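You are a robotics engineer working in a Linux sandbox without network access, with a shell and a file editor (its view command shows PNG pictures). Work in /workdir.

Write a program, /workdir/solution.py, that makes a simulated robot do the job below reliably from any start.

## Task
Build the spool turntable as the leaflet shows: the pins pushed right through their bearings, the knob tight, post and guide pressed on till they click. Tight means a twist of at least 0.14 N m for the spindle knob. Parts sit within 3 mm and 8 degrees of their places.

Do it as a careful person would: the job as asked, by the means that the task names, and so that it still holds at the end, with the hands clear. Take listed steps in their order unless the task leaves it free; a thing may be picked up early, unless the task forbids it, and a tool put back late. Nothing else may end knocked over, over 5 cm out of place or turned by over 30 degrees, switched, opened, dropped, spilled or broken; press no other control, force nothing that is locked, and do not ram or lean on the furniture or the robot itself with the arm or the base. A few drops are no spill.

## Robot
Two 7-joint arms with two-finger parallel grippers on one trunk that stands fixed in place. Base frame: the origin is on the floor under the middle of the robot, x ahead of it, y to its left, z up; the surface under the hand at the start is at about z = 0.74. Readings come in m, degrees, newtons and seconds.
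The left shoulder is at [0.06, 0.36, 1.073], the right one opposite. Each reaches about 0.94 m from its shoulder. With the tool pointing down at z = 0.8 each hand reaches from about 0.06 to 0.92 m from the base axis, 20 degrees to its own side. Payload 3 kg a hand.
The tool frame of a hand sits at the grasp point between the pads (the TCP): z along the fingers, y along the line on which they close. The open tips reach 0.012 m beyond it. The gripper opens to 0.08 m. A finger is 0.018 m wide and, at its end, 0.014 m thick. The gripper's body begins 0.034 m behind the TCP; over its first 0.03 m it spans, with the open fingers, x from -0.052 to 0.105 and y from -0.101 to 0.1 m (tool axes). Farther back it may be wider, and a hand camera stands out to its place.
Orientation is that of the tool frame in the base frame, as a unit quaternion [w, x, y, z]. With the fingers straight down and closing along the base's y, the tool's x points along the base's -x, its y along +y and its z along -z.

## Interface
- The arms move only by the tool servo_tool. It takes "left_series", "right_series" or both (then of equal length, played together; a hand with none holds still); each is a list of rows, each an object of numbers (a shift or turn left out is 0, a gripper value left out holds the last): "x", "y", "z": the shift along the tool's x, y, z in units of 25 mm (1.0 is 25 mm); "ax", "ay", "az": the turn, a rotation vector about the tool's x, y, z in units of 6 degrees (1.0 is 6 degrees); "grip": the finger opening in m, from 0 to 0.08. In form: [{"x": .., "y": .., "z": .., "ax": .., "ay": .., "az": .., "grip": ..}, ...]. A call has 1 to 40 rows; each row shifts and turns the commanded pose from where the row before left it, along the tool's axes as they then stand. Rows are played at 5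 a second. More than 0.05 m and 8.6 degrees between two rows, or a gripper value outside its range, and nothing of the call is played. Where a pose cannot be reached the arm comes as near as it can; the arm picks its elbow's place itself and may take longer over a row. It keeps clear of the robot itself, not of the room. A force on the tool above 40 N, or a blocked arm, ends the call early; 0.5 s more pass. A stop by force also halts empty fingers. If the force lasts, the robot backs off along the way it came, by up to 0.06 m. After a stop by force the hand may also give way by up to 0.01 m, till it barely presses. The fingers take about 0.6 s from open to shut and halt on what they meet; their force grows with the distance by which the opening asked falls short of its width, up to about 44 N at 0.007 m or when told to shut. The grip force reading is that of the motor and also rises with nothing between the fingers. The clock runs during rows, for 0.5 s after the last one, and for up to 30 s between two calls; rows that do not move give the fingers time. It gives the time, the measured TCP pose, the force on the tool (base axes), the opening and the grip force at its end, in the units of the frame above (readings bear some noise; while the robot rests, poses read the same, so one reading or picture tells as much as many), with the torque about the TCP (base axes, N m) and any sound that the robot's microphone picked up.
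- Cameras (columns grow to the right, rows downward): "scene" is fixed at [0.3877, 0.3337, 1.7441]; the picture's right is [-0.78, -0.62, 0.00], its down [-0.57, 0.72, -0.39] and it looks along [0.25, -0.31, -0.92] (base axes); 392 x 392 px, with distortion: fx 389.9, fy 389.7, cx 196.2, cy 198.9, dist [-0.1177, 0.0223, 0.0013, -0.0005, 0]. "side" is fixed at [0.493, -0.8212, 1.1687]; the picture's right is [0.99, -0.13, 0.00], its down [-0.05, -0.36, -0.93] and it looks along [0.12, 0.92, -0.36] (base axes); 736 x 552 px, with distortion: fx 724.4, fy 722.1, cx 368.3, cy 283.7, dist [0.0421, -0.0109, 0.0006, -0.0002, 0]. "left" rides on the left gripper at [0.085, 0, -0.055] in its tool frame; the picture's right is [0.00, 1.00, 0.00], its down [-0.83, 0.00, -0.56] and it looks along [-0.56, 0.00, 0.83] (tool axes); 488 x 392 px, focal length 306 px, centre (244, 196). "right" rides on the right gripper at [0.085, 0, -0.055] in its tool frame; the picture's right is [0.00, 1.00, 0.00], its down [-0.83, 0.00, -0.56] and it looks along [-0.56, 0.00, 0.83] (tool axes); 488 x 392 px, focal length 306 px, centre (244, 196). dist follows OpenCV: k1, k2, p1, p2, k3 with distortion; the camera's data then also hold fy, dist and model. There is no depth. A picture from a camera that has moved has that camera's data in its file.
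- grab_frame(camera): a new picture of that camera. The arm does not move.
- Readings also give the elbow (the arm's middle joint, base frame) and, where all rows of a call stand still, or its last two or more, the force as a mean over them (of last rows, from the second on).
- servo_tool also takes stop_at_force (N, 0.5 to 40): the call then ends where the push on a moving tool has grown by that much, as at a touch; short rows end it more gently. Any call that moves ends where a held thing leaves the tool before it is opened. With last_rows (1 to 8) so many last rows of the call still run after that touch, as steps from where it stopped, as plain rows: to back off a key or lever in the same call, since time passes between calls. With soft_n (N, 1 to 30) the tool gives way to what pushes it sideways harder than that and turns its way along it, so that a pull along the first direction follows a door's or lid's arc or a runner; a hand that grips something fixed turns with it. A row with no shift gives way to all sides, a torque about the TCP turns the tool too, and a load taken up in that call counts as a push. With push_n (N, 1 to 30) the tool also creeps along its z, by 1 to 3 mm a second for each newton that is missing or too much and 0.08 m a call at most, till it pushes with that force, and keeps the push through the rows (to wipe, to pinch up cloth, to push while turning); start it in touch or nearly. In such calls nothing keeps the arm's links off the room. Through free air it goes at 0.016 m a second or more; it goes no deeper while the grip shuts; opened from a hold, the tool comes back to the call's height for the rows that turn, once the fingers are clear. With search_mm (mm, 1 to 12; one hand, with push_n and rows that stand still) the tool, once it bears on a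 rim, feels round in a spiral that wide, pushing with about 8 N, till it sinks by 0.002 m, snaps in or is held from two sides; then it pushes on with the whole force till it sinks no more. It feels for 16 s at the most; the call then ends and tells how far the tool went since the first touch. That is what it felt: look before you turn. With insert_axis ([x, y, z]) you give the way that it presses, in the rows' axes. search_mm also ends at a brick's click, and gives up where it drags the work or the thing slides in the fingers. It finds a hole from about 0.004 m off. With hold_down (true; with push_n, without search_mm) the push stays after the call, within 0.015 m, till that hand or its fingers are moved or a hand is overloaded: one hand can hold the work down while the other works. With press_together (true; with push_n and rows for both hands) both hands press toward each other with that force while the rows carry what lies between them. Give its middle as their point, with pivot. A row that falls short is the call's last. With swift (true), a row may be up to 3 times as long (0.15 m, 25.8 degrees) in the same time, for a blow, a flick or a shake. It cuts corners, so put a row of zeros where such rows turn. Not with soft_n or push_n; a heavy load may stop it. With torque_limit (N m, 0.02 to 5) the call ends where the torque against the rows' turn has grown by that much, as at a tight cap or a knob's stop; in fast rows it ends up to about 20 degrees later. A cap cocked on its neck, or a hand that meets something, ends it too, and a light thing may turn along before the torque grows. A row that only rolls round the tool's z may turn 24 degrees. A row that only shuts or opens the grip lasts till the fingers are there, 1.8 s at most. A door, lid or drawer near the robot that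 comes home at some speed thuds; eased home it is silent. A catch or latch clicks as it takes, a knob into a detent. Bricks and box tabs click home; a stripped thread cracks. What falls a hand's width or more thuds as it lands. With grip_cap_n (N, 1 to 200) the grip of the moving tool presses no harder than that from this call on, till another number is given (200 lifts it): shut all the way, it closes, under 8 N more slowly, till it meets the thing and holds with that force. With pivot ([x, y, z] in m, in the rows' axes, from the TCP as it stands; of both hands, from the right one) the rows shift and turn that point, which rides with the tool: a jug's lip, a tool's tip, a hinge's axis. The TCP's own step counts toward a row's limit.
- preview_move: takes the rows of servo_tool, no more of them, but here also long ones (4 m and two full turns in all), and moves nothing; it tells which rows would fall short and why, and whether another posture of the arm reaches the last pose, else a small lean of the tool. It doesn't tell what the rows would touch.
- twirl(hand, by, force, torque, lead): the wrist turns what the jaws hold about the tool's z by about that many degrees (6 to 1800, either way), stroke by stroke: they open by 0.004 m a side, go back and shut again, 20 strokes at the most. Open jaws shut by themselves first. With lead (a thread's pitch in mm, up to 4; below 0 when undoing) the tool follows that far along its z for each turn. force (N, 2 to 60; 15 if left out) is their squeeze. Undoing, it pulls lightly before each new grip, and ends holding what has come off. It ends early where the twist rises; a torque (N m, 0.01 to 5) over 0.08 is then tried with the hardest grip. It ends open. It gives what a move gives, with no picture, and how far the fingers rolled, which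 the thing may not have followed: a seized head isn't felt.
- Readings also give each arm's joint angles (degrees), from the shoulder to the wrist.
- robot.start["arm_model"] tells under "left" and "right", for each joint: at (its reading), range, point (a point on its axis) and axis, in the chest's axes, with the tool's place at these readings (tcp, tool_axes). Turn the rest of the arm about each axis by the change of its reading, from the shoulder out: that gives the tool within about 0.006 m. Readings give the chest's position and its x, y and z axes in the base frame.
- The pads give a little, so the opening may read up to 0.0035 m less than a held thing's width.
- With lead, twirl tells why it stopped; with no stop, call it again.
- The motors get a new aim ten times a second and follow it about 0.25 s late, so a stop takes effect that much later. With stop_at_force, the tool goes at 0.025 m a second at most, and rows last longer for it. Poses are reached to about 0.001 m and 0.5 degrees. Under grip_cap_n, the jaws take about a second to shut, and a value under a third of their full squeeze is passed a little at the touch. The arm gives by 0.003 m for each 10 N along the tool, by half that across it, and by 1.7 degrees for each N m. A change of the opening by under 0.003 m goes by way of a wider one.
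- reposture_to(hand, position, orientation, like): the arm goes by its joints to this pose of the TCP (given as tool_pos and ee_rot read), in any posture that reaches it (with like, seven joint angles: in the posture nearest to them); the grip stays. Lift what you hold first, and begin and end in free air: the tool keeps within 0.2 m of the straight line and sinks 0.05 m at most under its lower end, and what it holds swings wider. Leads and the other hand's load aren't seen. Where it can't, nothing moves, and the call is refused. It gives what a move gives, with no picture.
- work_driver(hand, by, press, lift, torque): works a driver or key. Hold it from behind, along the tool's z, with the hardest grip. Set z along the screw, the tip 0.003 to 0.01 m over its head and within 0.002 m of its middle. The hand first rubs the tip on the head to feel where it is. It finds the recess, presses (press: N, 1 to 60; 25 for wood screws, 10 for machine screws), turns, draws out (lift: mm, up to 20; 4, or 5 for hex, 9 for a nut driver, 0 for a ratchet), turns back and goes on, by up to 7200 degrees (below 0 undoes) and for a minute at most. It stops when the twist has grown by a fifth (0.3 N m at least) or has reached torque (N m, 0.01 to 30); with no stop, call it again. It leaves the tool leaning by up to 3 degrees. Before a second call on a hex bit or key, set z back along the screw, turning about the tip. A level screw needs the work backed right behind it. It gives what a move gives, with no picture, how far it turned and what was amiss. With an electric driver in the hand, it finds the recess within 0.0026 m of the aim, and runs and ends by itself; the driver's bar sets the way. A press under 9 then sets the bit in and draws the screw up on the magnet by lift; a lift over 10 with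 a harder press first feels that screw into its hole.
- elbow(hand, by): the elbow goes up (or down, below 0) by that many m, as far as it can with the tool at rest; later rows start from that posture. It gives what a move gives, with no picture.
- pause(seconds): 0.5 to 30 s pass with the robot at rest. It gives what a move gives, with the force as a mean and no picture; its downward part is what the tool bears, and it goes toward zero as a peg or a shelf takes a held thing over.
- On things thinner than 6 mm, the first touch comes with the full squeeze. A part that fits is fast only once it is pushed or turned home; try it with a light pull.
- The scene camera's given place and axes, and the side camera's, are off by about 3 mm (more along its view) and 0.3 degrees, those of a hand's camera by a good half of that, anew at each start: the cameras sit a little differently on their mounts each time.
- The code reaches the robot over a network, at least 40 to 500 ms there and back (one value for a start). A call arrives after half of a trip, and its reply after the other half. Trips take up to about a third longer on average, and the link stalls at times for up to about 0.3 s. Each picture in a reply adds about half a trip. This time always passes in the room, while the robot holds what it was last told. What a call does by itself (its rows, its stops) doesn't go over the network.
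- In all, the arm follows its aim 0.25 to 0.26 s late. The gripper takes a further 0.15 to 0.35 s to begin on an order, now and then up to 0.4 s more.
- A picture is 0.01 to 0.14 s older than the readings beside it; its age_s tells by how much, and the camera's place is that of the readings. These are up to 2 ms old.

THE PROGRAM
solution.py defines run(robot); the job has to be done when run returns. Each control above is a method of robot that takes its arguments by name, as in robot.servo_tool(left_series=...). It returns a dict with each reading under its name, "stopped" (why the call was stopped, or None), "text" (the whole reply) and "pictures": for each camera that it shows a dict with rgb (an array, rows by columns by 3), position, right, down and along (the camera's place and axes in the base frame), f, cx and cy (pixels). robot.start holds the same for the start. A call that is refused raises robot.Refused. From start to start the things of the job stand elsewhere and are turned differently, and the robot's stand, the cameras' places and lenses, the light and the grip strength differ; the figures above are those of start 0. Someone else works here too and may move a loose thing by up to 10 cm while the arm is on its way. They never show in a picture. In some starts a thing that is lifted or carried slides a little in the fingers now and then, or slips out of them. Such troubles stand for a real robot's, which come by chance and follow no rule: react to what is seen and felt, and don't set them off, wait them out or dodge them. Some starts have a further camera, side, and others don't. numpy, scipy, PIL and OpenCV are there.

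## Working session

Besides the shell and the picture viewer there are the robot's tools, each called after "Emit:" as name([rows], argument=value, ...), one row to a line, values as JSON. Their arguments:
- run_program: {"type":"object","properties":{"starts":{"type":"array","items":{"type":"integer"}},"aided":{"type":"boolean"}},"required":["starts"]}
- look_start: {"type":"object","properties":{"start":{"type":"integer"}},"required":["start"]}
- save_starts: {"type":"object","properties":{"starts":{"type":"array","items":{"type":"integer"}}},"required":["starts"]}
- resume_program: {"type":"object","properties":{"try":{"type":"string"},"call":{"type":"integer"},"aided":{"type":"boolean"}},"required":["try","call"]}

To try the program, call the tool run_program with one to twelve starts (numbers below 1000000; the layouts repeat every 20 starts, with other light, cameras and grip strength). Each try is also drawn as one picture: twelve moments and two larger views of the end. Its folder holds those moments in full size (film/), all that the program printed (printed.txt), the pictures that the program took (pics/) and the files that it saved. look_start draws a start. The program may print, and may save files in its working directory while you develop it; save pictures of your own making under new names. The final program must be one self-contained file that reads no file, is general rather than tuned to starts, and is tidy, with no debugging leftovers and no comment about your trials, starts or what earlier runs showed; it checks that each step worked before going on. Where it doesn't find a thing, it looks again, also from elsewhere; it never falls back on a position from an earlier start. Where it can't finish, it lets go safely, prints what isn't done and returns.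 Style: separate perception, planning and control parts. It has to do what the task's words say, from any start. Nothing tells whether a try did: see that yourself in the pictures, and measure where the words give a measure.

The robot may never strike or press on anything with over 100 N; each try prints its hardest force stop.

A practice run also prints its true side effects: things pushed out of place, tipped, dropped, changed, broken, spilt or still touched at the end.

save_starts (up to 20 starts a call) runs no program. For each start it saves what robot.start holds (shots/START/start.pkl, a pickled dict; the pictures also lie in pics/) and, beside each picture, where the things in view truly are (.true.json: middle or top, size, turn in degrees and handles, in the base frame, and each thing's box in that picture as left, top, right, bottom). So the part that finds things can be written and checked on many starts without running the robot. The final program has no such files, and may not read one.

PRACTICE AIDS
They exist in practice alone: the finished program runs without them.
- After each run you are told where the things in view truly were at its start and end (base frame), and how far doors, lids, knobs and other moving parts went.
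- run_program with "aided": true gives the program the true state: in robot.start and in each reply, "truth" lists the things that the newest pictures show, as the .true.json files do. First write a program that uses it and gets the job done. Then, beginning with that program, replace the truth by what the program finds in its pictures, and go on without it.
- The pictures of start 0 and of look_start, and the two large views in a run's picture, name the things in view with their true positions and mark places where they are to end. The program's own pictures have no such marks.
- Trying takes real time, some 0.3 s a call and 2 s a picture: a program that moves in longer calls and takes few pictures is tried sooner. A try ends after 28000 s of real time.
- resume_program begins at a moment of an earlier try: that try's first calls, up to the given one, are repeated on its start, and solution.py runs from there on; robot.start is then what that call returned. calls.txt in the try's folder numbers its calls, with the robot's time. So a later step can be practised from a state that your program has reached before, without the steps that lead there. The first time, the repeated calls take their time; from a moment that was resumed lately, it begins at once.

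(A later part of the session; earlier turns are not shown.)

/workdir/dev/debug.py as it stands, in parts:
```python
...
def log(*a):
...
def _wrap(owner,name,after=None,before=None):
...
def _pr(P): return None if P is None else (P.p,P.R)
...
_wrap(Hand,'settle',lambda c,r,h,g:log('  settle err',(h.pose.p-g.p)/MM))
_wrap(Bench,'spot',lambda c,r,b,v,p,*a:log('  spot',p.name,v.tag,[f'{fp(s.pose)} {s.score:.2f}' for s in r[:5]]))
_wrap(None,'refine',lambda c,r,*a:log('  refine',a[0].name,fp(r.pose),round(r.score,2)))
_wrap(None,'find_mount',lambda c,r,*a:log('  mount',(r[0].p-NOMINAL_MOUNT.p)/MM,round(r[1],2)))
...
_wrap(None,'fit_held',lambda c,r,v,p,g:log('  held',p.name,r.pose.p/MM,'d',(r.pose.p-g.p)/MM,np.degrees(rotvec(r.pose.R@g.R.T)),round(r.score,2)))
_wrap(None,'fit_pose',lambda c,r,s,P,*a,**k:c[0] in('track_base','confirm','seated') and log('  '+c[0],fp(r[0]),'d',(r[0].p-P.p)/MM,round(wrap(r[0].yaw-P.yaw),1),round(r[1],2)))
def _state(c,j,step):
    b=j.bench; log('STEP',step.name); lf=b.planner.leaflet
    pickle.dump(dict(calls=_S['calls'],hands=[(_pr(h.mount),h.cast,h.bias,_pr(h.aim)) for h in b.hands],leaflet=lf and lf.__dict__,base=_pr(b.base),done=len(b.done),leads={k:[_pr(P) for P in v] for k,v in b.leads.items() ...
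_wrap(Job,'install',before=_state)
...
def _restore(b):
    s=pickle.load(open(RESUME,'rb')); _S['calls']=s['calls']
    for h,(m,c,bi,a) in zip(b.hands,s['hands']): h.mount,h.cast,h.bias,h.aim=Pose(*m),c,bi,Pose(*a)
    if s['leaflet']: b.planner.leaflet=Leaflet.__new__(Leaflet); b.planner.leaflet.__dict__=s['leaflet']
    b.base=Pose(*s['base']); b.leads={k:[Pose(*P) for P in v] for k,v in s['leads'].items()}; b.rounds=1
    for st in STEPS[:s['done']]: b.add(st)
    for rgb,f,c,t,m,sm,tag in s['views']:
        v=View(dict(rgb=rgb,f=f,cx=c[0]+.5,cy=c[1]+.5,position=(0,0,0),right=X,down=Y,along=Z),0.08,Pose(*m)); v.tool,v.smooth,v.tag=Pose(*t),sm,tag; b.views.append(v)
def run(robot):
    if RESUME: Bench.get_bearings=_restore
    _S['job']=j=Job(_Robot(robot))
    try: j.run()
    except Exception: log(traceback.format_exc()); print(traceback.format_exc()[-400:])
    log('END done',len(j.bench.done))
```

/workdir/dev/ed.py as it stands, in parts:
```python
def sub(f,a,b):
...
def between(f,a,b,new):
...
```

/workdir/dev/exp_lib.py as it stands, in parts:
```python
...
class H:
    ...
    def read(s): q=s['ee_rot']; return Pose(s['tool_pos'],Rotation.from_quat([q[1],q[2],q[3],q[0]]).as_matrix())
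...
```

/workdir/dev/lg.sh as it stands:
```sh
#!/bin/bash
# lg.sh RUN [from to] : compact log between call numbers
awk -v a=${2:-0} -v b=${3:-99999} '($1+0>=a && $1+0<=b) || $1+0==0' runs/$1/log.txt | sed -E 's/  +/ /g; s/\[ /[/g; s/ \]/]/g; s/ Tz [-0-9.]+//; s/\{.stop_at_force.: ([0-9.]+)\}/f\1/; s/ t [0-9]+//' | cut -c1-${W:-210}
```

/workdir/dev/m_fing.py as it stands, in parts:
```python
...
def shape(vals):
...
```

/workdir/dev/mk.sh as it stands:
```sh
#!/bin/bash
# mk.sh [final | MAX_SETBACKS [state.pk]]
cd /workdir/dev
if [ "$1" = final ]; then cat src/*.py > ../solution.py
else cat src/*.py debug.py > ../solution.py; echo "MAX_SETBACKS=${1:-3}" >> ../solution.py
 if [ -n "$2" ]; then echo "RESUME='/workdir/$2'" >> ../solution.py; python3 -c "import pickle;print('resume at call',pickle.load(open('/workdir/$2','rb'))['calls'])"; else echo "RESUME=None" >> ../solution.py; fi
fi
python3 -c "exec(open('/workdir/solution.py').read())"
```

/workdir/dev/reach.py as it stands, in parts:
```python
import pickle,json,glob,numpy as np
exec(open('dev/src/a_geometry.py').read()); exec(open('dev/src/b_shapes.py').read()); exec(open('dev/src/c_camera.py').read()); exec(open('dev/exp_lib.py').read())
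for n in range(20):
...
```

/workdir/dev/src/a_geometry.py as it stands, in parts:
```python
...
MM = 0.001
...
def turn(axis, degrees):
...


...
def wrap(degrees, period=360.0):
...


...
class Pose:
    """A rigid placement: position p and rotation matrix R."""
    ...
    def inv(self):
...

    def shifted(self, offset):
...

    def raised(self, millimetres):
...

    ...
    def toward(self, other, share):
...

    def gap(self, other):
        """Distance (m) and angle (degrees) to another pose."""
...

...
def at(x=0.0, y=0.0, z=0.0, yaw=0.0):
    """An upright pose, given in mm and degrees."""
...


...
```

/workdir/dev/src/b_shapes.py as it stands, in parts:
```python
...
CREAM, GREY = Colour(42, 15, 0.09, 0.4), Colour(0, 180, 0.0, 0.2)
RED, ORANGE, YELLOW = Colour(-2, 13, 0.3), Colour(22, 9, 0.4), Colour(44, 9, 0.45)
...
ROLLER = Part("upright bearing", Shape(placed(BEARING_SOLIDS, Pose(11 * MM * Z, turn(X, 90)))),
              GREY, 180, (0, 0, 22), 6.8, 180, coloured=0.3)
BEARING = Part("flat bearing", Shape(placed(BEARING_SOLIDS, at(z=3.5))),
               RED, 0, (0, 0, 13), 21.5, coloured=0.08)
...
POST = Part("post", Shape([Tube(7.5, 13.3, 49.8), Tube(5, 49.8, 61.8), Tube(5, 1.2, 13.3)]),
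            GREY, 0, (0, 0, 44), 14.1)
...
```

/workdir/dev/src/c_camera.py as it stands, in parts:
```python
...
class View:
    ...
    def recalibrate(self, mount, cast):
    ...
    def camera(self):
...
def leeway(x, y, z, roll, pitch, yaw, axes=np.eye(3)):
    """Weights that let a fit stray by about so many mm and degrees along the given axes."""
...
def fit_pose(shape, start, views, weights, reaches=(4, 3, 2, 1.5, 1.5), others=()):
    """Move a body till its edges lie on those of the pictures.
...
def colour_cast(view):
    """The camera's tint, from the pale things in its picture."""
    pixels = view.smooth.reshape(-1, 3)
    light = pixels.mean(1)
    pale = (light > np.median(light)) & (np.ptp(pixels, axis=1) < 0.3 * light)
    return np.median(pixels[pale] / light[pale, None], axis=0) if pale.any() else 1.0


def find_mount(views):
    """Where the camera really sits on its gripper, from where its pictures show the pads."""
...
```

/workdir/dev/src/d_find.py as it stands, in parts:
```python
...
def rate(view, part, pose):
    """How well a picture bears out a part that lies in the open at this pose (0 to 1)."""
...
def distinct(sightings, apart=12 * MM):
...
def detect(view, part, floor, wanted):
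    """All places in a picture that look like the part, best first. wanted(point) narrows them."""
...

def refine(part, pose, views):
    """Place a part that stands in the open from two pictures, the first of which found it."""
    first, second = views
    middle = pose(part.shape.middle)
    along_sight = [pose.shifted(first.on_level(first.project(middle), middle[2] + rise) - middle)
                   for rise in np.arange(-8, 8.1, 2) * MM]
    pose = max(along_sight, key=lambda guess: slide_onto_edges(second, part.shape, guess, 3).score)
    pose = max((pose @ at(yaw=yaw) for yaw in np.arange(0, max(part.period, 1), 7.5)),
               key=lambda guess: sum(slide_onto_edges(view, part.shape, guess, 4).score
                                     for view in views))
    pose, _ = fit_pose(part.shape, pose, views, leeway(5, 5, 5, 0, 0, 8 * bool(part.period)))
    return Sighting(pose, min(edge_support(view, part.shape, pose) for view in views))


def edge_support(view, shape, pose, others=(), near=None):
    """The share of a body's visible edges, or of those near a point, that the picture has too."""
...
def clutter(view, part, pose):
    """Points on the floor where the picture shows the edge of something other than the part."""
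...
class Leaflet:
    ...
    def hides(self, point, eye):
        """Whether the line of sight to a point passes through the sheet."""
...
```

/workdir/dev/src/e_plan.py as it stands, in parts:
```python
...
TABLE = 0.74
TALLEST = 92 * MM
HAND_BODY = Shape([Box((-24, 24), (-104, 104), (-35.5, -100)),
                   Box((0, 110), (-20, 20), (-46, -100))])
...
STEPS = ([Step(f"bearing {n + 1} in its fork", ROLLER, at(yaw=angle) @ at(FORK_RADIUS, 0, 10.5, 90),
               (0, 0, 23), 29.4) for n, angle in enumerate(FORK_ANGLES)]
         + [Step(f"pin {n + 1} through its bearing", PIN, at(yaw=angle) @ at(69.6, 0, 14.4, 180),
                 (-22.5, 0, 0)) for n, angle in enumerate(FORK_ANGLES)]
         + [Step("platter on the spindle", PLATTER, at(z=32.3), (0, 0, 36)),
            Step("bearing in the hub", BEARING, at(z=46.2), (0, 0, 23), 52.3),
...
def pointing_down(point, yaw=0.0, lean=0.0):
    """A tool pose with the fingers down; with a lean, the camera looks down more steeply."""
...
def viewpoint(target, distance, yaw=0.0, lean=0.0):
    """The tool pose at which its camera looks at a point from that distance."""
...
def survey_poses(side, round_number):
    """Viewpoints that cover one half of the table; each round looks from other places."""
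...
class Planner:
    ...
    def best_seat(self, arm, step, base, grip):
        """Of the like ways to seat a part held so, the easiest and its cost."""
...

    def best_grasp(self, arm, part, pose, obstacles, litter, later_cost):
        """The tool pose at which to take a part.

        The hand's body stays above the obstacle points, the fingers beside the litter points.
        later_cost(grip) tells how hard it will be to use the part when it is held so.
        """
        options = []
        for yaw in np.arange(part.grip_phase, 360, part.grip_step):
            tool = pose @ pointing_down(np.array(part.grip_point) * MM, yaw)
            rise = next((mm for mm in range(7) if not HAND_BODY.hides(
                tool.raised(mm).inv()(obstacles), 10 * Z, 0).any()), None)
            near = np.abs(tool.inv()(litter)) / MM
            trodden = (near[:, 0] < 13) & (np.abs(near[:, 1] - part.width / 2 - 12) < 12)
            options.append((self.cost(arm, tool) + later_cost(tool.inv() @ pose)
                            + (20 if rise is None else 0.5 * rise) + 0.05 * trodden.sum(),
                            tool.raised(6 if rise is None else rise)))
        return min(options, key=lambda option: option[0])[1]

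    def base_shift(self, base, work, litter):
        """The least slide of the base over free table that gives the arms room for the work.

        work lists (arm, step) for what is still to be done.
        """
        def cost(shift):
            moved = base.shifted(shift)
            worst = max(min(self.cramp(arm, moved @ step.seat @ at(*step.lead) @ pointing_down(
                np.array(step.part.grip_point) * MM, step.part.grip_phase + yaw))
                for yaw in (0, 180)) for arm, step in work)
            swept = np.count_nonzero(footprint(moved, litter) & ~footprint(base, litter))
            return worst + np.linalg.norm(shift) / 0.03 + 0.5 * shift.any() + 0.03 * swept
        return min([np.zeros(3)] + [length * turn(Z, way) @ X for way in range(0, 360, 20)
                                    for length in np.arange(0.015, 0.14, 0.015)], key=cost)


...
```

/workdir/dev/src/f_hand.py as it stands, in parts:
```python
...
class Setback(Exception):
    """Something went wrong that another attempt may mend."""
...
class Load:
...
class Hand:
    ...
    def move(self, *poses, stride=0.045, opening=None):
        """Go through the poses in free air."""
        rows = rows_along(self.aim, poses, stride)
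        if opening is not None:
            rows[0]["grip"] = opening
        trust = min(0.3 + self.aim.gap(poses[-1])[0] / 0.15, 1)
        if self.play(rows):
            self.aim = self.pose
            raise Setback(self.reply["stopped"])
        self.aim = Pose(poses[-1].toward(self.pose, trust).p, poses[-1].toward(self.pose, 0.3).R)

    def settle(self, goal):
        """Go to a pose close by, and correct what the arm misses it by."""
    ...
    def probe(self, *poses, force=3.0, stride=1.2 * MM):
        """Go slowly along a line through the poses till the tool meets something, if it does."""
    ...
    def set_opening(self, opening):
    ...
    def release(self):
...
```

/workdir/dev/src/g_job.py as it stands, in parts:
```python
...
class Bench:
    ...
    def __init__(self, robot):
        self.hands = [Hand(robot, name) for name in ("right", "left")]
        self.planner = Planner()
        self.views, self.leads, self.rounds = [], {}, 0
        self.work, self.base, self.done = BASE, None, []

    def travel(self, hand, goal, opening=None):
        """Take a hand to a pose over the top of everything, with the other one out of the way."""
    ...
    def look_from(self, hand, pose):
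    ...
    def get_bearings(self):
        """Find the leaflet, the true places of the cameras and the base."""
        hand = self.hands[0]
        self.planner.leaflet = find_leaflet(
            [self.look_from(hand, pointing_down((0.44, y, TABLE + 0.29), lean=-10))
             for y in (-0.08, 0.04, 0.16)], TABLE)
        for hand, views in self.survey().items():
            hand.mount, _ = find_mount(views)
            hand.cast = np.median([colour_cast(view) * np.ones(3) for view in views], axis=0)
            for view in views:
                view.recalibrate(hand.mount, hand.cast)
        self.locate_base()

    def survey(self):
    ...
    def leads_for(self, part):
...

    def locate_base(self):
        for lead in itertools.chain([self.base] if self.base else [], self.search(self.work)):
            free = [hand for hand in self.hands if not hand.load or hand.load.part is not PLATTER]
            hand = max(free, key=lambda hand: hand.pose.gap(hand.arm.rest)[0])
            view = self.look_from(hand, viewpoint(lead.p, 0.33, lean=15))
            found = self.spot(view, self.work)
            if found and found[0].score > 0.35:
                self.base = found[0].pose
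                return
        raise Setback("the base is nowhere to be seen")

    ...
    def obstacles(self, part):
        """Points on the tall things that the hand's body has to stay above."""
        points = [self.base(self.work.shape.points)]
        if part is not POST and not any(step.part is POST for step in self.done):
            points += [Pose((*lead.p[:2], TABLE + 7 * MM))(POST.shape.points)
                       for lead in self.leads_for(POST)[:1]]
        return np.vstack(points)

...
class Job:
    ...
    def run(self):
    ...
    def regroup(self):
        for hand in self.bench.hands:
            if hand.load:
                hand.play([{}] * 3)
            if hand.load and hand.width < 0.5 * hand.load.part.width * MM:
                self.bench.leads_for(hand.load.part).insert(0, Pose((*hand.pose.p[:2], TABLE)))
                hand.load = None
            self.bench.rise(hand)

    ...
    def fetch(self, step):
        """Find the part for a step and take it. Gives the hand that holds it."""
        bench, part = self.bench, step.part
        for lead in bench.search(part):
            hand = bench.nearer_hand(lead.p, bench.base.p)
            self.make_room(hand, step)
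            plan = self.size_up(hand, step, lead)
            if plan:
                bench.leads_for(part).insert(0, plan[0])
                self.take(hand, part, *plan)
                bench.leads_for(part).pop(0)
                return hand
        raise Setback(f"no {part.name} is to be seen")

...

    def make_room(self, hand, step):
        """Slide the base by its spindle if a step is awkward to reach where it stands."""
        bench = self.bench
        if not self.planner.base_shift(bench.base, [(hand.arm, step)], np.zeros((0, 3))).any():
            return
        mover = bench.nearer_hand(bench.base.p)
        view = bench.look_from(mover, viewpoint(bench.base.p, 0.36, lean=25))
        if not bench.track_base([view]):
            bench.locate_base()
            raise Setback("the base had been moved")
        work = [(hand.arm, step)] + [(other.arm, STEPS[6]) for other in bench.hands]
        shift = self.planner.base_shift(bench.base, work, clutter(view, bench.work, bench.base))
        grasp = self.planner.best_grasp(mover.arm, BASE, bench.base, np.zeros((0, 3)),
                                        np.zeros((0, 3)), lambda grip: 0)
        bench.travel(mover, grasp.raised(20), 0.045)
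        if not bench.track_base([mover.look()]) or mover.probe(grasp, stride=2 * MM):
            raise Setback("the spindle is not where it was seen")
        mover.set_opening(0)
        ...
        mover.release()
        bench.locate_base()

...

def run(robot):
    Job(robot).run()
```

View /workdir/v/a.png

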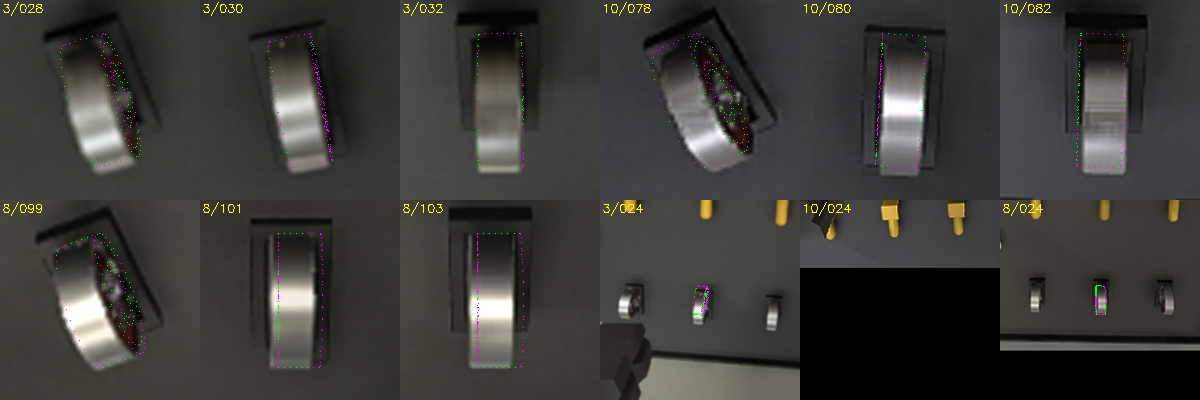

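View /workdir/v/b.png

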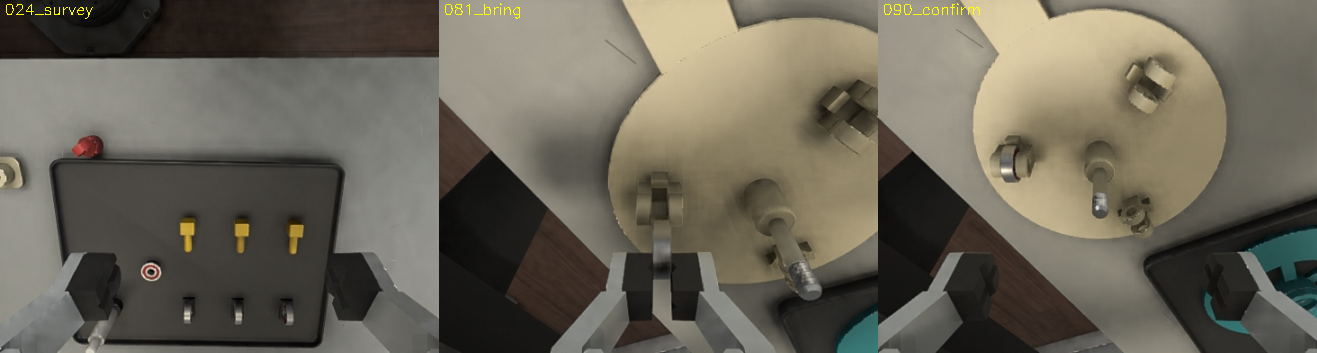

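```bash
cd /workdir; python3 - <<'E'
exec(open('/workdir/dev/ed.py').read())
sub('b_shapes.py','''              GREY, 180, (0, 0, 22), 6.8, 180, coloured=0.3)
''','''              RED, 180, (0, 0, 22), 6.8, 180, coloured=0.04)
FAR_ROLLER = replace(ROLLER, colour=GREY, coloured=0.3)
''')
sub('d_find.py','min(edge_support(view, part.shape, pose) for view in views))','min(rate(view, part, pose) for view in views))')
sub('d_find.py','def refine(','''def lies_on(point, shape, pose):
    """Whether a point is within a body's outline as seen from above."""
    spot = pose.inv()(point) * (1, 1, 0)
    return bool(shape.hides(spot[None], spot + Z, 6 * MM)[0])


def refine(''')
sub('f_hand.py','''        self.aim = Pose(poses[-1].toward(self.pose, trust).p, poses[-1].toward(self.pose, 0.3).R)
''','''        miss, askew = poses[-1].gap(self.pose)
        self.aim = Pose(poses[-1].toward(self.pose, trust if miss < 2.5 * MM else 1).p,
                        poses[-1].toward(self.pose, 0.3 if askew < 1.5 else 1).R)
''')
sub('e_plan.py','(-35.5, -100)','(-33.5, -100)')
between('e_plan.py','    def best_grasp(','    def base_shift','''    def best_grasp(self, arm, part, pose, obstacles, litter, later_cost):
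        """The tool pose at which to take a part.

        The hand's body stays above the obstacle points, if need be with a slight tilt or a higher
        grip, and the fingers stay beside the litter points. later_cost(grip) tells how hard it
        will be to use the part when it is held so.
        """
        options = []
        for yaw in np.arange(part.grip_phase, 360, part.grip_step):
            upright = pose @ pointing_down(np.array(part.grip_point) * MM, yaw)
            near = np.abs(upright.inv()(litter)) / MM
            trodden = (near[:, 0] < 13) & (np.abs(near[:, 1] - part.width / 2 - 12) < 12)
            cost = (self.cost(arm, upright) + later_cost(upright.inv() @ pose)
                    + 0.03 * trodden.sum())
            for rise, tilt in itertools.product(range(6), (0, -6, 6)):
                tool = upright.raised(rise) @ Pose(R=turn(X, tilt))
                fouls = HAND_BODY.hides(tool.inv()(obstacles), 10 * Z, 0).any()
                options.append((cost + 0.4 * rise + 0.15 * abs(tilt) + 20 * fouls, tool))
        return min(options, key=lambda option: option[0])[1]

''')
between('g_job.py','        for hand, views in self.survey().items():','    def locate_base','''        pictures = self.look_round()
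        for hand, views in pictures.items():
            hand.mount, _ = find_mount(views)
            hand.cast = np.median([colour_cast(view) for view in views], axis=0)
            for view in views:
                view.recalibrate(hand.mount, hand.cast)
        self.take_stock(pictures)
        self.locate_base()

    def look_round(self):
        self.rounds += 1
        return {hand: [self.look_from(hand, pose)
                       for pose in survey_poses(hand.arm.side, self.rounds - 1)]
                for hand in self.hands if not hand.load}

    def take_stock(self, pictures):
        """List for the base and each kind of part still needed where it may be."""
        kinds = {self.work} | {FAR_ROLLER if step.part is ROLLER else step.part
                               for step in STEPS[len(self.done):]}
        found = {part: distinct([sighting for views in pictures.values() for view in views
                                 for sighting in self.spot(view, part)]) for part in kinds}
        sure = [(part.shape, found[part][0].pose) for part in kinds
                if part.colour != GREY and found[part] and found[part][0].score > 0.45]
        self.leads = {part.name: [sighting.pose for sighting in found[part] if part.colour != GREY
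                                  or not any(lies_on(sighting.pose.p, *body) for body in sure)][:6]
                      for part in kinds}

    def spot(self, view, part):
        """What looks like a loose part of this kind in a picture, best first."""
        seats = [(self.base @ step.seat).p for step in self.done if step.part.name == part.name]
        leaflet = self.planner.leaflet

        def wanted(point):
            return (min(np.linalg.norm((point - hand.arm.shoulder)[:2]) for hand in self.hands) < 0.9
                    and not (leaflet and leaflet.hides(point, view.camera.p))
                    and all(np.linalg.norm((point - seat)[:2]) > 20 * MM for seat in seats))
        return [found for found in detect(view, part, TABLE + 3 * MM, wanted) if found.score > 0.25]

    def search(self, part):
        """Places where the part may be, likeliest first, with a new look round as they run out."""
        for again in range(3):
            if again:
                self.take_stock(self.look_round())
            while self.leads[part.name]:
                yield self.leads[part.name].pop(0)

''')
sub('c_camera.py','if pale.any() else 1.0','if pale.any() else np.ones(3)')
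sub('g_job.py','self.views, self.leads, self.rounds = [], {}, 0','self.leads, self.rounds = {}, 0')
sub('g_job.py','TABLE + 7 * MM))','TABLE + 7.5 * MM))')
sub('g_job.py','self.leads_for(POST)','self.leads[POST.name]')
sub('g_job.py','self.bench.leads_for(hand.load.part)','self.bench.leads[hand.load.part.name]')
between('g_job.py','                bench.leads_for(part).insert','    def make_room','''                bench.leads[part.name].insert(0, plan[0])
                self.take(hand, part, *plan)
                bench.leads[part.name] = [other for other in bench.leads[part.name]
                                          if other.gap(plan[0])[0] > 20 * MM]
                return hand
        raise Setback(f"no {part.name} is to be seen")

    def size_up(self, hand, step, lead):
        """Look from two sides at what lies at a lead. Gives its pose and a grasp, or None."""
        bench, part = self.bench, step.part
        distance = 0.15 + 0.7 * np.ptp(part.shape.points, axis=0).max()
        yaw = wrap(lead.yaw, 180) if part is ROLLER else 0

        def look(pose, side):
            return bench.look_from(hand, viewpoint(pose(part.shape.middle), distance, yaw)
                                   @ at(y=80 * side * hand.arm.side))
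        first = look(lead, 1)
        found = bench.spot(first, part)
        if not found:
            return None
        pose = max(found, key=lambda sighting: sighting.score - 5 * sighting.pose.gap(lead)[0]).pose
        if pose.gap(lead)[0] > 30 * MM:
            first = look(pose, 1)
        views = [first, look(pose, -1)]
        sighting = refine(part, pose, views)
        if sighting.score < 0.33 or sighting.pose.p[2] < TABLE - 5 * MM:
            return None
        return sighting.pose, self.planner.best_grasp(
            hand.arm, part, sighting.pose, bench.obstacles(part),
            np.vstack([clutter(view, part, sighting.pose) for view in views]),
            lambda grip: self.planner.best_seat(hand.arm, step, bench.base, grip)[1])

    def take(self, hand, part, pose, grasp):
        self.bench.travel(hand, grasp.raised(30), (part.width + 12) * MM)
        now, support = fit_pose(part.shape, pose, [hand.look()], leeway(1, 1, 0, 0, 0, 0))
        if support < 0.35:
            raise Setback(f"the {part.name} is no longer where it was seen")
        grasp = grasp.shifted(now.p - pose.p)
        if hand.probe(grasp.raised(14), stride=4 * MM):
            raise Setback("the hand met something on the way down")
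        hand.settle(grasp.raised(14))
        if hand.probe(grasp, stride=2 * MM):
            if hand.pose.p[2] > grasp.p[2] + 4 * MM:
                raise Setback("the hand met something on the way down")
            hand.move(hand.aim.raised(1))
        hand.set_opening(0)
        if abs(hand.width / MM - part.width) > 2:
            hand.release()
            raise Setback(f"the jaws did not close on the {part.name}")
        grip = pointing_down(hand.pose.p, grasp.yaw).inv() @ now
        hand.load = Load(part, Pose(grip.p * (1, 0, 1), grip.R), now)

''')
s=open('/workdir/dev/debug.py').read()
s=s.replace(",views=[(v.rgb,v.focal,v.centre,_pr(v.tool),_pr(v.mount),v.smooth,v.tag) for v in b.views]","")
i=s.index("    for rgb,f,c,t,m"); j=s.index("def run(robot)"); s=s[:i]+s[j:]
s=s.replace("lambda c,r,b,v,p,*a:log('  spot'","lambda c,r,b,v,p,*a:c[0]!='take_stock' and log('  spot'")
s=s.replace("_wrap(None,'refine'","_wrap(Bench,'take_stock',lambda c,r,b,*a:[log('  leads',k,*[(P.p[:2]/MM).round() for P in v]) for k,v in b.leads.items()])\n_wrap(None,'refine'")
s=s.replace("c[0] in('track_base',","c[0] in('take','track_base',").replace("except Exception: log(traceback.format_exc()); print(traceback.format_exc()[-400:])","except AssertionError: print('dev stop')\n    except Exception: log(traceback.format_exc()); print(traceback.format_exc()[-400:])")
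open('/workdir/dev/debug.py','w').write(s)
E
dev/mk.sh 3; grep -m1 -B3 "STEP" runs/017_start8/log.txt | cut -c1-150; grep "^23 " runs/017_start8/log.txt
```

```text
24   spot base 024_survey []
25   . l move<travel 12   [418.5  74.8 974.4]|0 F [ 0.4 -0.7  1.3] Tz 0.01 w 79.7 t 68 
26   spot base 026_locate_base ['[459.1  74.8 739.5]|92 0.64']
26 STEP bearing 1 in its fork
23   . l move<travel 9   [453.2 411.6 931.5]|-0 F [-0.1  0.  -0.2] Tz 0.03 w 79.7 t 35 
```

Emit:
run_program(starts=[3,8,10,13], aided=true)

```text
start 3: the program ran to its end; ended at 777 s after 427 calls; force stops 0; side effects: none; picture: runs/018_start3/film.png
truly, at the start (base frame, m): turntable base middle [0.535, 0.011, 0.772], turned 30.0 degrees; ball bearing middle [0.539, 0.399, 0.757], turned -6.0 degrees; axle pin middle [0.449, 0.407, 0.753], turned 174.0 degrees; ball bearing middle [0.533, 0.344, 0.757], turned -6.0 degrees; axle pin middle [0.444, 0.353, 0.753], turned 174.0 degrees; ball bearing middle [0.528, 0.289, 0.757], turned -6.0 degrees; axle pin middle [0.438, 0.298, 0.753], turned 174.0 degrees; spool platter middle [0.498, -0.235, 0.756], turned -90.0 degrees; ball bearing middle [0.478, 0.254, 0.749], turned -96.0 degrees; spool collar middle [0.508, -0.394, 0.753], turned 178.0 degrees; spindle knob middle [0.363, -0.287, 0.746], turned 21.0 degrees; guide post middle [0.521, 0.204, 0.777], turned -96.0 degrees; filament guide middle [0.426, 0.179, 0.762], turned 160.0 degrees; platter tray middle [0.498, -0.28, 0.746], turned -90.0 degrees; bearing tray middle [0.471, 0.305, 0.748], turned -96.0 degrees; turntable leaflet middle [0.835, 0.098, 0.873], turned -85.0 degrees
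truly, at the end (base frame, m): turntable base middle [0.535, 0.02, 0.772], turned 39.0 degrees; ball bearing middle [0.471, -0.032, 0.761], turned -52.0 degrees; axle pin middle [0.465, -0.036, 0.762], turned 129.0 degrees; ball bearing middle [0.56, -0.018, 0.761], turned -111.0 degrees; axle pin middle [0.567, -0.021, 0.762], turned -111.0 degrees; ball bearing middle [0.504, 0.052, 0.761], turned 9.0 degrees; axle pin middle [0.503, 0.059, 0.762], turned 9.0 degrees; spool platter middle [0.511, 0.001, 0.782], turned -139.0 degrees; ball bearing middle [0.511, 0.001, 0.79], turned 1.0 degrees; spool collar middle [0.511, 0.001, 0.784], turned -69.0 degrees; spindle knob middle [0.511, 0.001, 0.801], turned -143.0 degrees; guide post middle [0.607, 0.077, 0.78], turned -132.0 degrees; filament guide middle [0.607, 0.077, 0.815], turned -142.0 degrees; printed pulley middle [0.398, -0.68, 0.753], turned -90.0 degrees; cable clip packet middle [0.498, -0.675, 0.753], turned -86.0 degrees; green wiping cloth middle [0.456, 0.732, 0.763], its own corners [[0.416, 0.837, 0.742], [0.421, 0.75, 0.741], [0.52, 0.653, 0.741], [0.428, 0.778, 0.764]], 18% lying open
pin 3 through its bearing: the hand met something on the way down; trying again.
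The turntable is built.

start 8: the program ran to its end; ended at 288 s after 162 calls; force stops 0; side effects: tt pin2 is still touched; picture: runs/018_start8/film.png
truly, at the start (base frame, m): turntable base middle [0.458, 0.105, 0.772], turned 92.0 degrees; ball bearing middle [0.614, 0.486, 0.757], turned -1.0 degrees; axle pin middle [0.524, 0.488, 0.753], turned 179.0 degrees; ball bearing middle [0.613, 0.431, 0.757], turned -1.0 degrees; axle pin middle [0.523, 0.433, 0.753], turned 179.0 degrees; ball bearing middle [0.611, 0.376, 0.757], turned -1.0 degrees; axle pin middle [0.521, 0.378, 0.753], turned 179.0 degrees; spool platter middle [0.548, -0.135, 0.756], turned -90.0 degrees; ball bearing middle [0.564, 0.337, 0.749], turned -91.0 degrees; spool collar middle [0.571, -0.287, 0.753], turned 25.0 degrees; spindle knob middle [0.544, -0.386, 0.746], turned -173.0 degrees; guide post middle [0.611, 0.291, 0.777], turned -91.0 degrees; filament guide middle [0.428, 0.286, 0.756], turned -146.0 degrees; turntable leaflet middle [0.841, 0.018, 0.873], turned -82.0 degrees; platter tray middle [0.548, -0.18, 0.746], turned -90.0 degrees; bearing tray middle [0.553, 0.387, 0.748], turned -91.0 degrees
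truly, at the end (base frame, m): turntable base middle [0.458, 0.103, 0.772], turned 90.0 degrees; ball bearing middle [0.459, 0.02, 0.761], turned 0.0 degrees; axle pin middle [0.525, 0.486, 0.753], turned 179.0 degrees; ball bearing middle [0.504, 0.099, 0.761], turned 120.0 degrees; axle pin middle [0.407, 0.102, 0.762], turned 22.0 degrees; ball bearing middle [0.413, 0.098, 0.762], turned -117.0 degrees; axle pin middle [0.386, 0.111, 0.772], turned -22.0 degrees; spool platter middle [0.548, -0.135, 0.756], turned -90.0 degrees; ball bearing middle [0.564, 0.334, 0.749], turned -92.0 degrees; spool collar middle [0.571, -0.287, 0.753], turned 25.0 degrees; spindle knob middle [0.544, -0.386, 0.746], turned -173.0 degrees; guide post middle [0.61, 0.287, 0.777], turned -92.0 degrees; filament guide middle [0.428, 0.286, 0.756], turned -146.0 degrees; printed pulley middle [0.448, -0.58, 0.753], turned -90.0 degrees; bearing tray middle [0.553, 0.384, 0.748], turned -92.0 degrees; printed cube middle [0.448, -0.67, 0.757], turned -82.0 degrees
pin 1 through its bearing: the part does not show in its place; trying again.
pin 1 through its bearing: the hand met something on the way down; trying again.
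pin 1 through its bearing: the hand met something on the way down; trying again.
dev stop

start 10: the program ran to its end; ended at 896 s after 405 calls; force stops 0; side effects: none; picture: runs/018_start10/film.png
truly, at the start (base frame, m): turntable base middle [0.697, -0.007, 0.772], turned -91.0 degrees; ball bearing middle [0.699, 0.394, 0.757], turned 2.0 degrees; axle pin middle [0.609, 0.391, 0.753], turned -178.0 degrees; ball bearing middle [0.701, 0.339, 0.757], turned 2.0 degrees; axle pin middle [0.611, 0.336, 0.753], turned -178.0 degrees; ball bearing middle [0.704, 0.284, 0.757], turned 2.0 degrees; axle pin middle [0.614, 0.281, 0.753], turned -178.0 degrees; spool platter middle [0.626, -0.244, 0.756], turned -85.0 degrees; ball bearing middle [0.652, 0.223, 0.749], turned 44.0 degrees; spool collar middle [0.807, -0.367, 0.747], turned -5.0 degrees; spindle knob middle [0.52, -0.088, 0.746], turned -119.0 degrees; guide post middle [0.709, 0.2, 0.777], turned -88.0 degrees; filament guide middle [0.554, 0.035, 0.756], turned -31.0 degrees; platter tray middle [0.63, -0.289, 0.746], turned -85.0 degrees; bearing tray middle [0.645, 0.292, 0.748], turned -88.0 degrees
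truly, at the end (base frame, m): turntable base middle [0.695, 0.007, 0.772], turned -84.0 degrees; ball bearing middle [0.651, 0.006, 0.761], turned -54.0 degrees; axle pin middle [0.748, 0.012, 0.762], turned -114.0 degrees; ball bearing middle [0.687, 0.088, 0.761], turned -174.0 degrees; axle pin middle [0.686, 0.096, 0.762], turned -174.0 degrees; ball bearing middle [0.74, 0.016, 0.761], turned 66.0 degrees; axle pin middle [0.641, -0.001, 0.762], turned -66.0 degrees; spool platter middle [0.692, 0.036, 0.782], turned -146.0 degrees; ball bearing middle [0.692, 0.037, 0.79], turned 16.0 degrees; spool collar middle [0.692, 0.036, 0.784], turned 61.0 degrees; spindle knob middle [0.692, 0.037, 0.801], turned 93.0 degrees; guide post middle [0.705, -0.085, 0.78], turned -111.0 degrees; filament guide middle [0.705, -0.085, 0.815], turned 96.0 degrees; printed pulley middle [0.548, -0.68, 0.753], turned -90.0 degrees; printed cube middle [0.548, -0.77, 0.757], turned -82.0 degrees; green wiping cloth middle [0.606, 0.732, 0.763], its own corners [[0.566, 0.837, 0.742], [0.571, 0.75, 0.741], [0.67, 0.653, 0.741], [0.578, 0.778, 0.764]], 18% lying open
The turntable is built.

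start 13: the program ran to its end; ended at 756 s after 422 calls; force stops 0; side effects: none; picture: runs/018_start13/film.png
truly, at the start (base frame, m): turntable base middle [0.601, 0.172, 0.772], turned -161.0 degrees; ball bearing middle [0.656, 0.55, 0.757], turned 0.0 degrees; axle pin middle [0.566, 0.55, 0.753], turned -180.0 degrees; ball bearing middle [0.656, 0.495, 0.757], turned 0.0 degrees; axle pin middle [0.566, 0.495, 0.753], turned -180.0 degrees; ball bearing middle [0.656, 0.44, 0.757], turned 0.0 degrees; axle pin middle [0.566, 0.44, 0.753], turned -180.0 degrees; spool platter middle [0.63, -0.105, 0.756], turned -132.0 degrees; ball bearing middle [0.61, 0.4, 0.749], turned -90.0 degrees; spool collar middle [0.661, -0.322, 0.747], turned 81.0 degrees; spindle knob middle [0.455, -0.338, 0.746], turned -4.0 degrees; guide post middle [0.658, 0.355, 0.777], turned -90.0 degrees; filament guide middle [0.435, 0.263, 0.756], turned 1.0 degrees; platter tray middle [0.626, -0.115, 0.746], turned -82.0 degrees; bearing tray middle [0.598, 0.45, 0.748], turned -90.0 degrees
truly, at the end (base frame, m): turntable base middle [0.558, 0.152, 0.772], turned -160.0 degrees; ball bearing middle [0.577, 0.111, 0.761], turned -9.0 degrees; axle pin middle [0.539, 0.201, 0.762], turned -130.0 degrees; ball bearing middle [0.546, 0.195, 0.761], turned 50.0 degrees; axle pin middle [0.642, 0.182, 0.762], turned -70.0 degrees; ball bearing middle [0.635, 0.18, 0.761], turned -70.0 degrees; axle pin middle [0.572, 0.08, 0.75], turned 80.0 degrees; spool platter middle [0.586, 0.162, 0.782], turned -39.0 degrees; ball bearing middle [0.586, 0.162, 0.79], turned -102.0 degrees; spool collar middle [0.586, 0.162, 0.784], turned 159.0 degrees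; spindle knob middle [0.586, 0.162, 0.801], turned -177.0 degrees; guide post middle [0.472, 0.12, 0.78], turned -116.0 degrees; filament guide middle [0.472, 0.12, 0.815], turned 20.0 degrees; printed pulley middle [0.498, -0.53, 0.753], turned -90.0 degrees; printed cube middle [0.498, -0.62, 0.757], turned -82.0 degrees; cable clip packet middle [0.598, -0.525, 0.753], turned -86.0 degrees
pin 2 through its bearing: the hand met something on the way down; trying again.
The turntable is built.
```

```bash
cd /workdir; grep -h "STEP pin\|SETBACK\|STEP plat" runs/018_start{8,13,3}/log.txt; dev/lg.sh 018_start8 $(grep "STEP pin 1" runs/018_start8/log.txt | cut -d' ' -f1) 170| grep -v "move<travel\|move<park\|move<rise\|move<settle" | W=170 cut -c1-170 | head -50
```

```text
104 STEP pin 1 through its bearing
133 SETBACK the part does not show in its place
150 SETBACK the hand met something on the way down
156 SETBACK the hand met something on the way down
162 SETBACK the hand met something on the way down
119 STEP pin 1 through its bearing
148 STEP pin 2 through its bearing
165 SETBACK the hand met something on the way down
183 STEP pin 3 through its bearing
211 STEP platter on the spindle
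112 STEP pin 1 through its bearing
139 STEP pin 2 through its bearing
168 STEP pin 3 through its bearing
185 SETBACK the hand met something on the way down
203 STEP platter on the spindle
104 track_base [457.4 72.6 739.6]|91 d [0.2 0.4 -0.1] 0.0 0.77
104 confirm [503. 99. 748.9]|121 d [0.7 -0.1 -1.3] -0.0 0.76
104 STEP pin 1 through its bearing
106 spot pin 106_look ['[515.8 485.5 744.]|-1 0.84', '[514.3 429.7 743.7]|-1 0.67', '[513. 373.8 743.5]|-2 0.61', '[528.8 426.4 743.]|167 0.28', '[529.6 488.9 742.9]|179 
108 refine pin [512.9 430.9 746.]|-1 0.56
110 take [513. 430.9 746.]|-1 d [0.2 -0. 0.] -0.0 0.79
111 > l probe<take 4 f3.0 [512. 430.3 774.7]|-1 F [-0.3 0.1 0.1] w 24.9 
114 settle err [0.9 -0.4 0.4]
115 > l probe<take 8 f3.0 [511.5 430.7 761.]|-1 F [0.8 -0.4 -0.6] w 24.9 
116 . l set_opening<take 1 [511.4 430.7 761.]|-1 F [-1.1 -0.5 0.] w 13.1 
119 held pin [-1.2 -0.1 15.1] d [0.4 -0.1 0.1] [-0. 0. 0.] 0.53
119 track_base [457.4 72.9 739.8]|91 d [-0.1 0.3 0.2] 0.0 0.77
121 > l probe<bring 5 f3.0 [377.2 119.8 769.9]|-29 F [-0.2 0.2 -0.1] w 13.1 
122 held pin [-2. -0.1 15.1] d [-0.9 0. 0.] [0. 0. -0.] 0.74
122 track_base [457.3 72.9 739.9]|91 d [-0. 0. 0.1] -0.0 0.73
125 settle err [0.6 1. 0.8]
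126 > l probe<slide_in 6 f3.0 [381.2 115.4 769.5]|-29 F [-0.1 -0.4 -0.2] w 13.1 
127 > l bear_down<slide_in 14 {'push_n': 3} [395.5 107.8 769.4]|-29 F [-2.1 0.9 3.7] w 13.1 
128 . l bear_down<slide_in 1 [396.1 107.8 770.2]|-29 F [-0.4 0.1 -0.6] w 13.1 
129 > l probe<slide_in 1 f3.0 [396.3 107.6 770.2]|-29 F [-1.4 0.3 -1.] w 13.1 
130 . l set_opening<release 1 [396.5 107.4 770.1]|-30 F [-0.6 0.7 0.1] w 22.1 
133 track_base [458.9 72.3 739.6]|90 d [1.5 -0.6 -0.3] -0.1 0.76
133 confirm [398.1 106.7 757.7]|-30 d [-0.2 0. 3.6] 0.0 0.75
133 SETBACK the part does not show in its place
135 spot pin 135_look ['[516.3 485.8 743.1]|-0 0.74', '[512.8 374.5 743.4]|-2 0.63']
137 refine pin [511. 376. 746.3]|-1 0.46
139 take [511. 376.1 746.3]|-1 d [0. 0.1 -0.] 0.0 0.83
140 > l probe<take 4 f3.0 [508.7 375.5 774.8]|-1 F [1. 0.7 0.] w 25.3 
143 settle err [0.8 0.4 0.3]
144 > l probe<take 8 f3.0 [509.3 376. 761.3]|-1 F [-0.4 0.3 0.8] w 25.3 
145 . l set_opening<take 1 [509.3 375.9 761.3]|-2 F [0.8 -1.1 -0.1] w 13.2 
148 held pin [-2.4 -0. 15.1] d [-0.7 -0. 0.] [0. 0. 0.] 0.47
148 track_base [459.1 72.2 739.6]|90 d [0.2 -0. 0.] -0.0 0.75
150 > l probe<bring 4 f3.0 STOP [377.6 120.1 780.2]|-30 F [-0.2 0.3 1.5] w 13.2 
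150 SETBACK the hand met something on the way down
151 . l regroup<install 3 [377.6 120. 780.2]|-30 F [-0.2 0.3 0.7] w 13.2 
154 held pin [-2.4 -0.1 15.1] d [-0. -0.1 0.] [0. 0. 0.] 0.57
154 track_base [459.1 72.3 739.6]|90 d [-0. 0.1 -0.] -0.0 0.72
156 > l probe<bring 5 f3.0 STOP [378.1 119.5 780.2]|-30 F [0.5 -0.1 0.2] w 13.2 
156 SETBACK the hand met something on the way down
157 . l regroup<install 3 [378.2 119.6 780.3]|-30 F [-0.4 -0.4 0.9] w 13.2 
160 held pin [-2.5 -0.1 15.1] d [-0.1 0. 0.] [0. 0. -0.] 0.57
160 track_base [459.1 72.2 739.6]|90 d [-0. -0.1 -0.] 0.0 0.74
162 > l probe<bring 5 f3.0 STOP [375.5 116.4 780.]|-30 F [0. 0.2 0.8] w 13.2 
162 SETBACK the hand met something on the way down
162 END done 3
```

```bash
cd /workdir; cat > dev/lq.sh <<'E'
#!/bin/bash
dev/lg.sh "$@" | grep -v "move<travel\|move<park\|move<rise\|move<settle\| spot " | cut -c1-${W:-150}
E
chmod +x dev/lq.sh; dev/lq.sh 018_start13 132 148; echo ...;  dev/lq.sh 018_start13 160 183; echo ...;  dev/lq.sh 018_start13 195 211; echo; dev/lq.sh 018_start3 183 186
```

```text
132 held pin [3.9 -0.2 13.6] d [-0.1 -0.2 -0.] [-0. 0. -0.] 0.56
132 track_base [584.2 142.5 739.4]|-162 d [-0.6 -0.2 -0.7] -0.1 0.79
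134 > l probe<bring 5 f3.0 [565.1 49. 766.7]|-101 F [-0.6 -0.2 1.2] w 13.3 
135 held pin [3.8 -0.3 13.6] d [-0. -0.1 -0.] [0. 0. -0.] 0.55
135 track_base [584.3 142.5 739.5]|-162 d [0. 0. 0.1] 0.0 0.76
138 settle err [-0. 0.4 -0.7]
139 > l probe<slide_in 5 f3.0 [565.9 54.4 766.2]|-101 F [-0.3 -2.3 0.7] w 13.3 
140 > l bear_down<slide_in 14 {'push_n': 3} [569.9 70. 759.4]|-101 F [1.2 -3.7 2.7] w 13.3 
141 . l bear_down<slide_in 1 [569.6 70.6 759.6]|-101 F [-1.6 -1.2 0.9] w 13.3 
142 > l probe<slide_in 2 f3.0 STOP [569.9 72.4 759.4]|-101 F [0.4 0.4 0.2] w 13.3 
143 . l set_opening<release 1 [569.8 72.4 759.3]|-101 F [0.2 -0.5 0.4] w 22.4 
146 track_base [583.5 141.2 737.5]|-162 d [-0.8 -1.3 -2.] 0.1 0.14
148 confirm [574.7 97.2 752.2]|81 d [-1.9 1.3 -1.7] 0.0 0.48
148 STEP pin 2 through its bearing
...
160 . l set_opening<take 1 [552.9 495.5 759.]|-0 F [0.4 -0.2 -0.1] w 13.5 
163 held pin [-3.1 0.2 13.] d [0.2 0.2 0.1] [0. 0. -0.] 0.67
163 track_base [587.7 164.8 740.]|-159 d [-0.3 0.2 0.5] 0.0 0.79
165 > l probe<bring 4 f3.0 STOP [674.2 198.4 778.1]|-159 F [0.4 0.4 0.4] w 13.5 
165 SETBACK the hand met something on the way down
166 . l regroup<install 3 [674.4 198.5 778.2]|-159 F [0.2 -0.5 -0.2] w 13.5 
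169 held pin [-3.1 0.2 13.1] d [0. -0. 0.1] [0. 0. -0.] 0.75
169 track_base [587. 164.5 739.6]|-159 d [-0.7 -0.3 -0.3] 0.0 0.79
171 > l probe<bring 4 f3.0 [676.6 196.3 767.6]|-159 F [0.3 0. 1.6] w 13.5 
172 held pin [-3.3 0.2 13.1] d [-0.1 -0. 0.] [0. 0. -0.] 0.92
172 track_base [587. 164.5 739.7]|-159 d [0. 0. 0.1] -0.0 0.78
175 settle err [0.7 -1.2 0.1]
176 > l probe<slide_in 6 f3.0 STOP [672.6 195.5 767.7]|-159 F [-1. -0.1 1.7] w 13.5 
177 > l bear_down<slide_in 14 {'push_n': 3} [657.2 190.1 767.8]|-159 F [1.4 -0.2 2.5] w 13.5 
178 . l bear_down<slide_in 1 [657. 190. 767.8]|-159 F [0.5 0.5 3.9] w 13.5 
179 > l probe<slide_in 3 f3.0 STOP [654.1 189.2 767.7]|-159 F [1.8 0.2 1.2] w 13.5 
180 . l set_opening<release 1 [654.8 188.6 767.8]|-159 F [0.4 -0.4 -0.1] w 22.4 
183 track_base [585.4 163.8 740.]|-159 d [-1.6 -0.7 0.2] -0.1 0.77
183 confirm [650.2 188.2 755.6]|-159 d [-0.4 0.1 1.2] 0.0 0.82
183 STEP pin 3 through its bearing
...
195 . l set_opening<take 1 [553.8 549.8 759.6]|0 F [0.6 0.9 0.4] w 13.5 
198 held pin [-3.7 0.4 13.6] d [-0.5 0.4 0.1] [0. 0. -0.] 0.77
198 track_base [585.7 163.6 739.7]|-159 d [0.3 -0.2 -0.2] 0.0 0.78
200 > l probe<bring 5 f3.0 [513.4 223.2 766.7]|-40 F [-0.5 -0.4 -0.1] w 13.5 
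201 held pin [-4. 0.4 13.6] d [-0.2 0. 0.] [0. 0. 0.] 0.77
201 track_base [585.6 163.6 739.9]|-159 d [-0. 0. 0.1] 0.0 0.77
203 settle err [-0.4 0.4 -0.2]
204 > l probe<slide_in 6 f3.0 [514.6 220.5 767.4]|-39 F [1.2 0.3 0.2] w 13.5 
205 > l bear_down<slide_in 14 {'push_n': 3} [527.8 210.4 767.1]|-39 F [-0.7 1.8 3.4] w 13.5 
206 . l bear_down<slide_in 1 [527.8 210.2 767.3]|-40 F [0.4 0.3 0.9] w 13.5 
207 > l probe<slide_in 3 f3.0 STOP [528.7 209.7 767.4]|-40 F [-1. 0.8 0.2] w 13.5 
208 . l set_opening<release 1 [528.7 209.7 767.3]|-40 F [0. -0.9 -0.7] w 22.5 
211 track_base [586.4 162.8 740.]|-160 d [0.8 -0.9 0.1] -0.1 0.77
211 confirm [531.7 207.9 756.2]|-40 d [-1. 0.8 1.8] 0.0 0.8
211 STEP platter on the spindle

183 held pin [-2.3 0.1 13.9] d [1.1 0.1 0.1] [0. 0. -0.] 0.41
183 track_base [513. -1.4 740.]|30 d [-0.2 0. -0.] -0.1 0.74
185 > l probe<bring 5 f3.0 STOP [594.4 -47.8 766.8]|150 F [0.3 -0.5 0.6] w 12.8 
185 SETBACK the hand met something on the way down
186 . l regroup<install 3 [594.5 -47.8 766.9]|150 F [-0.5 1.3 -0.2] w 12.8 
```

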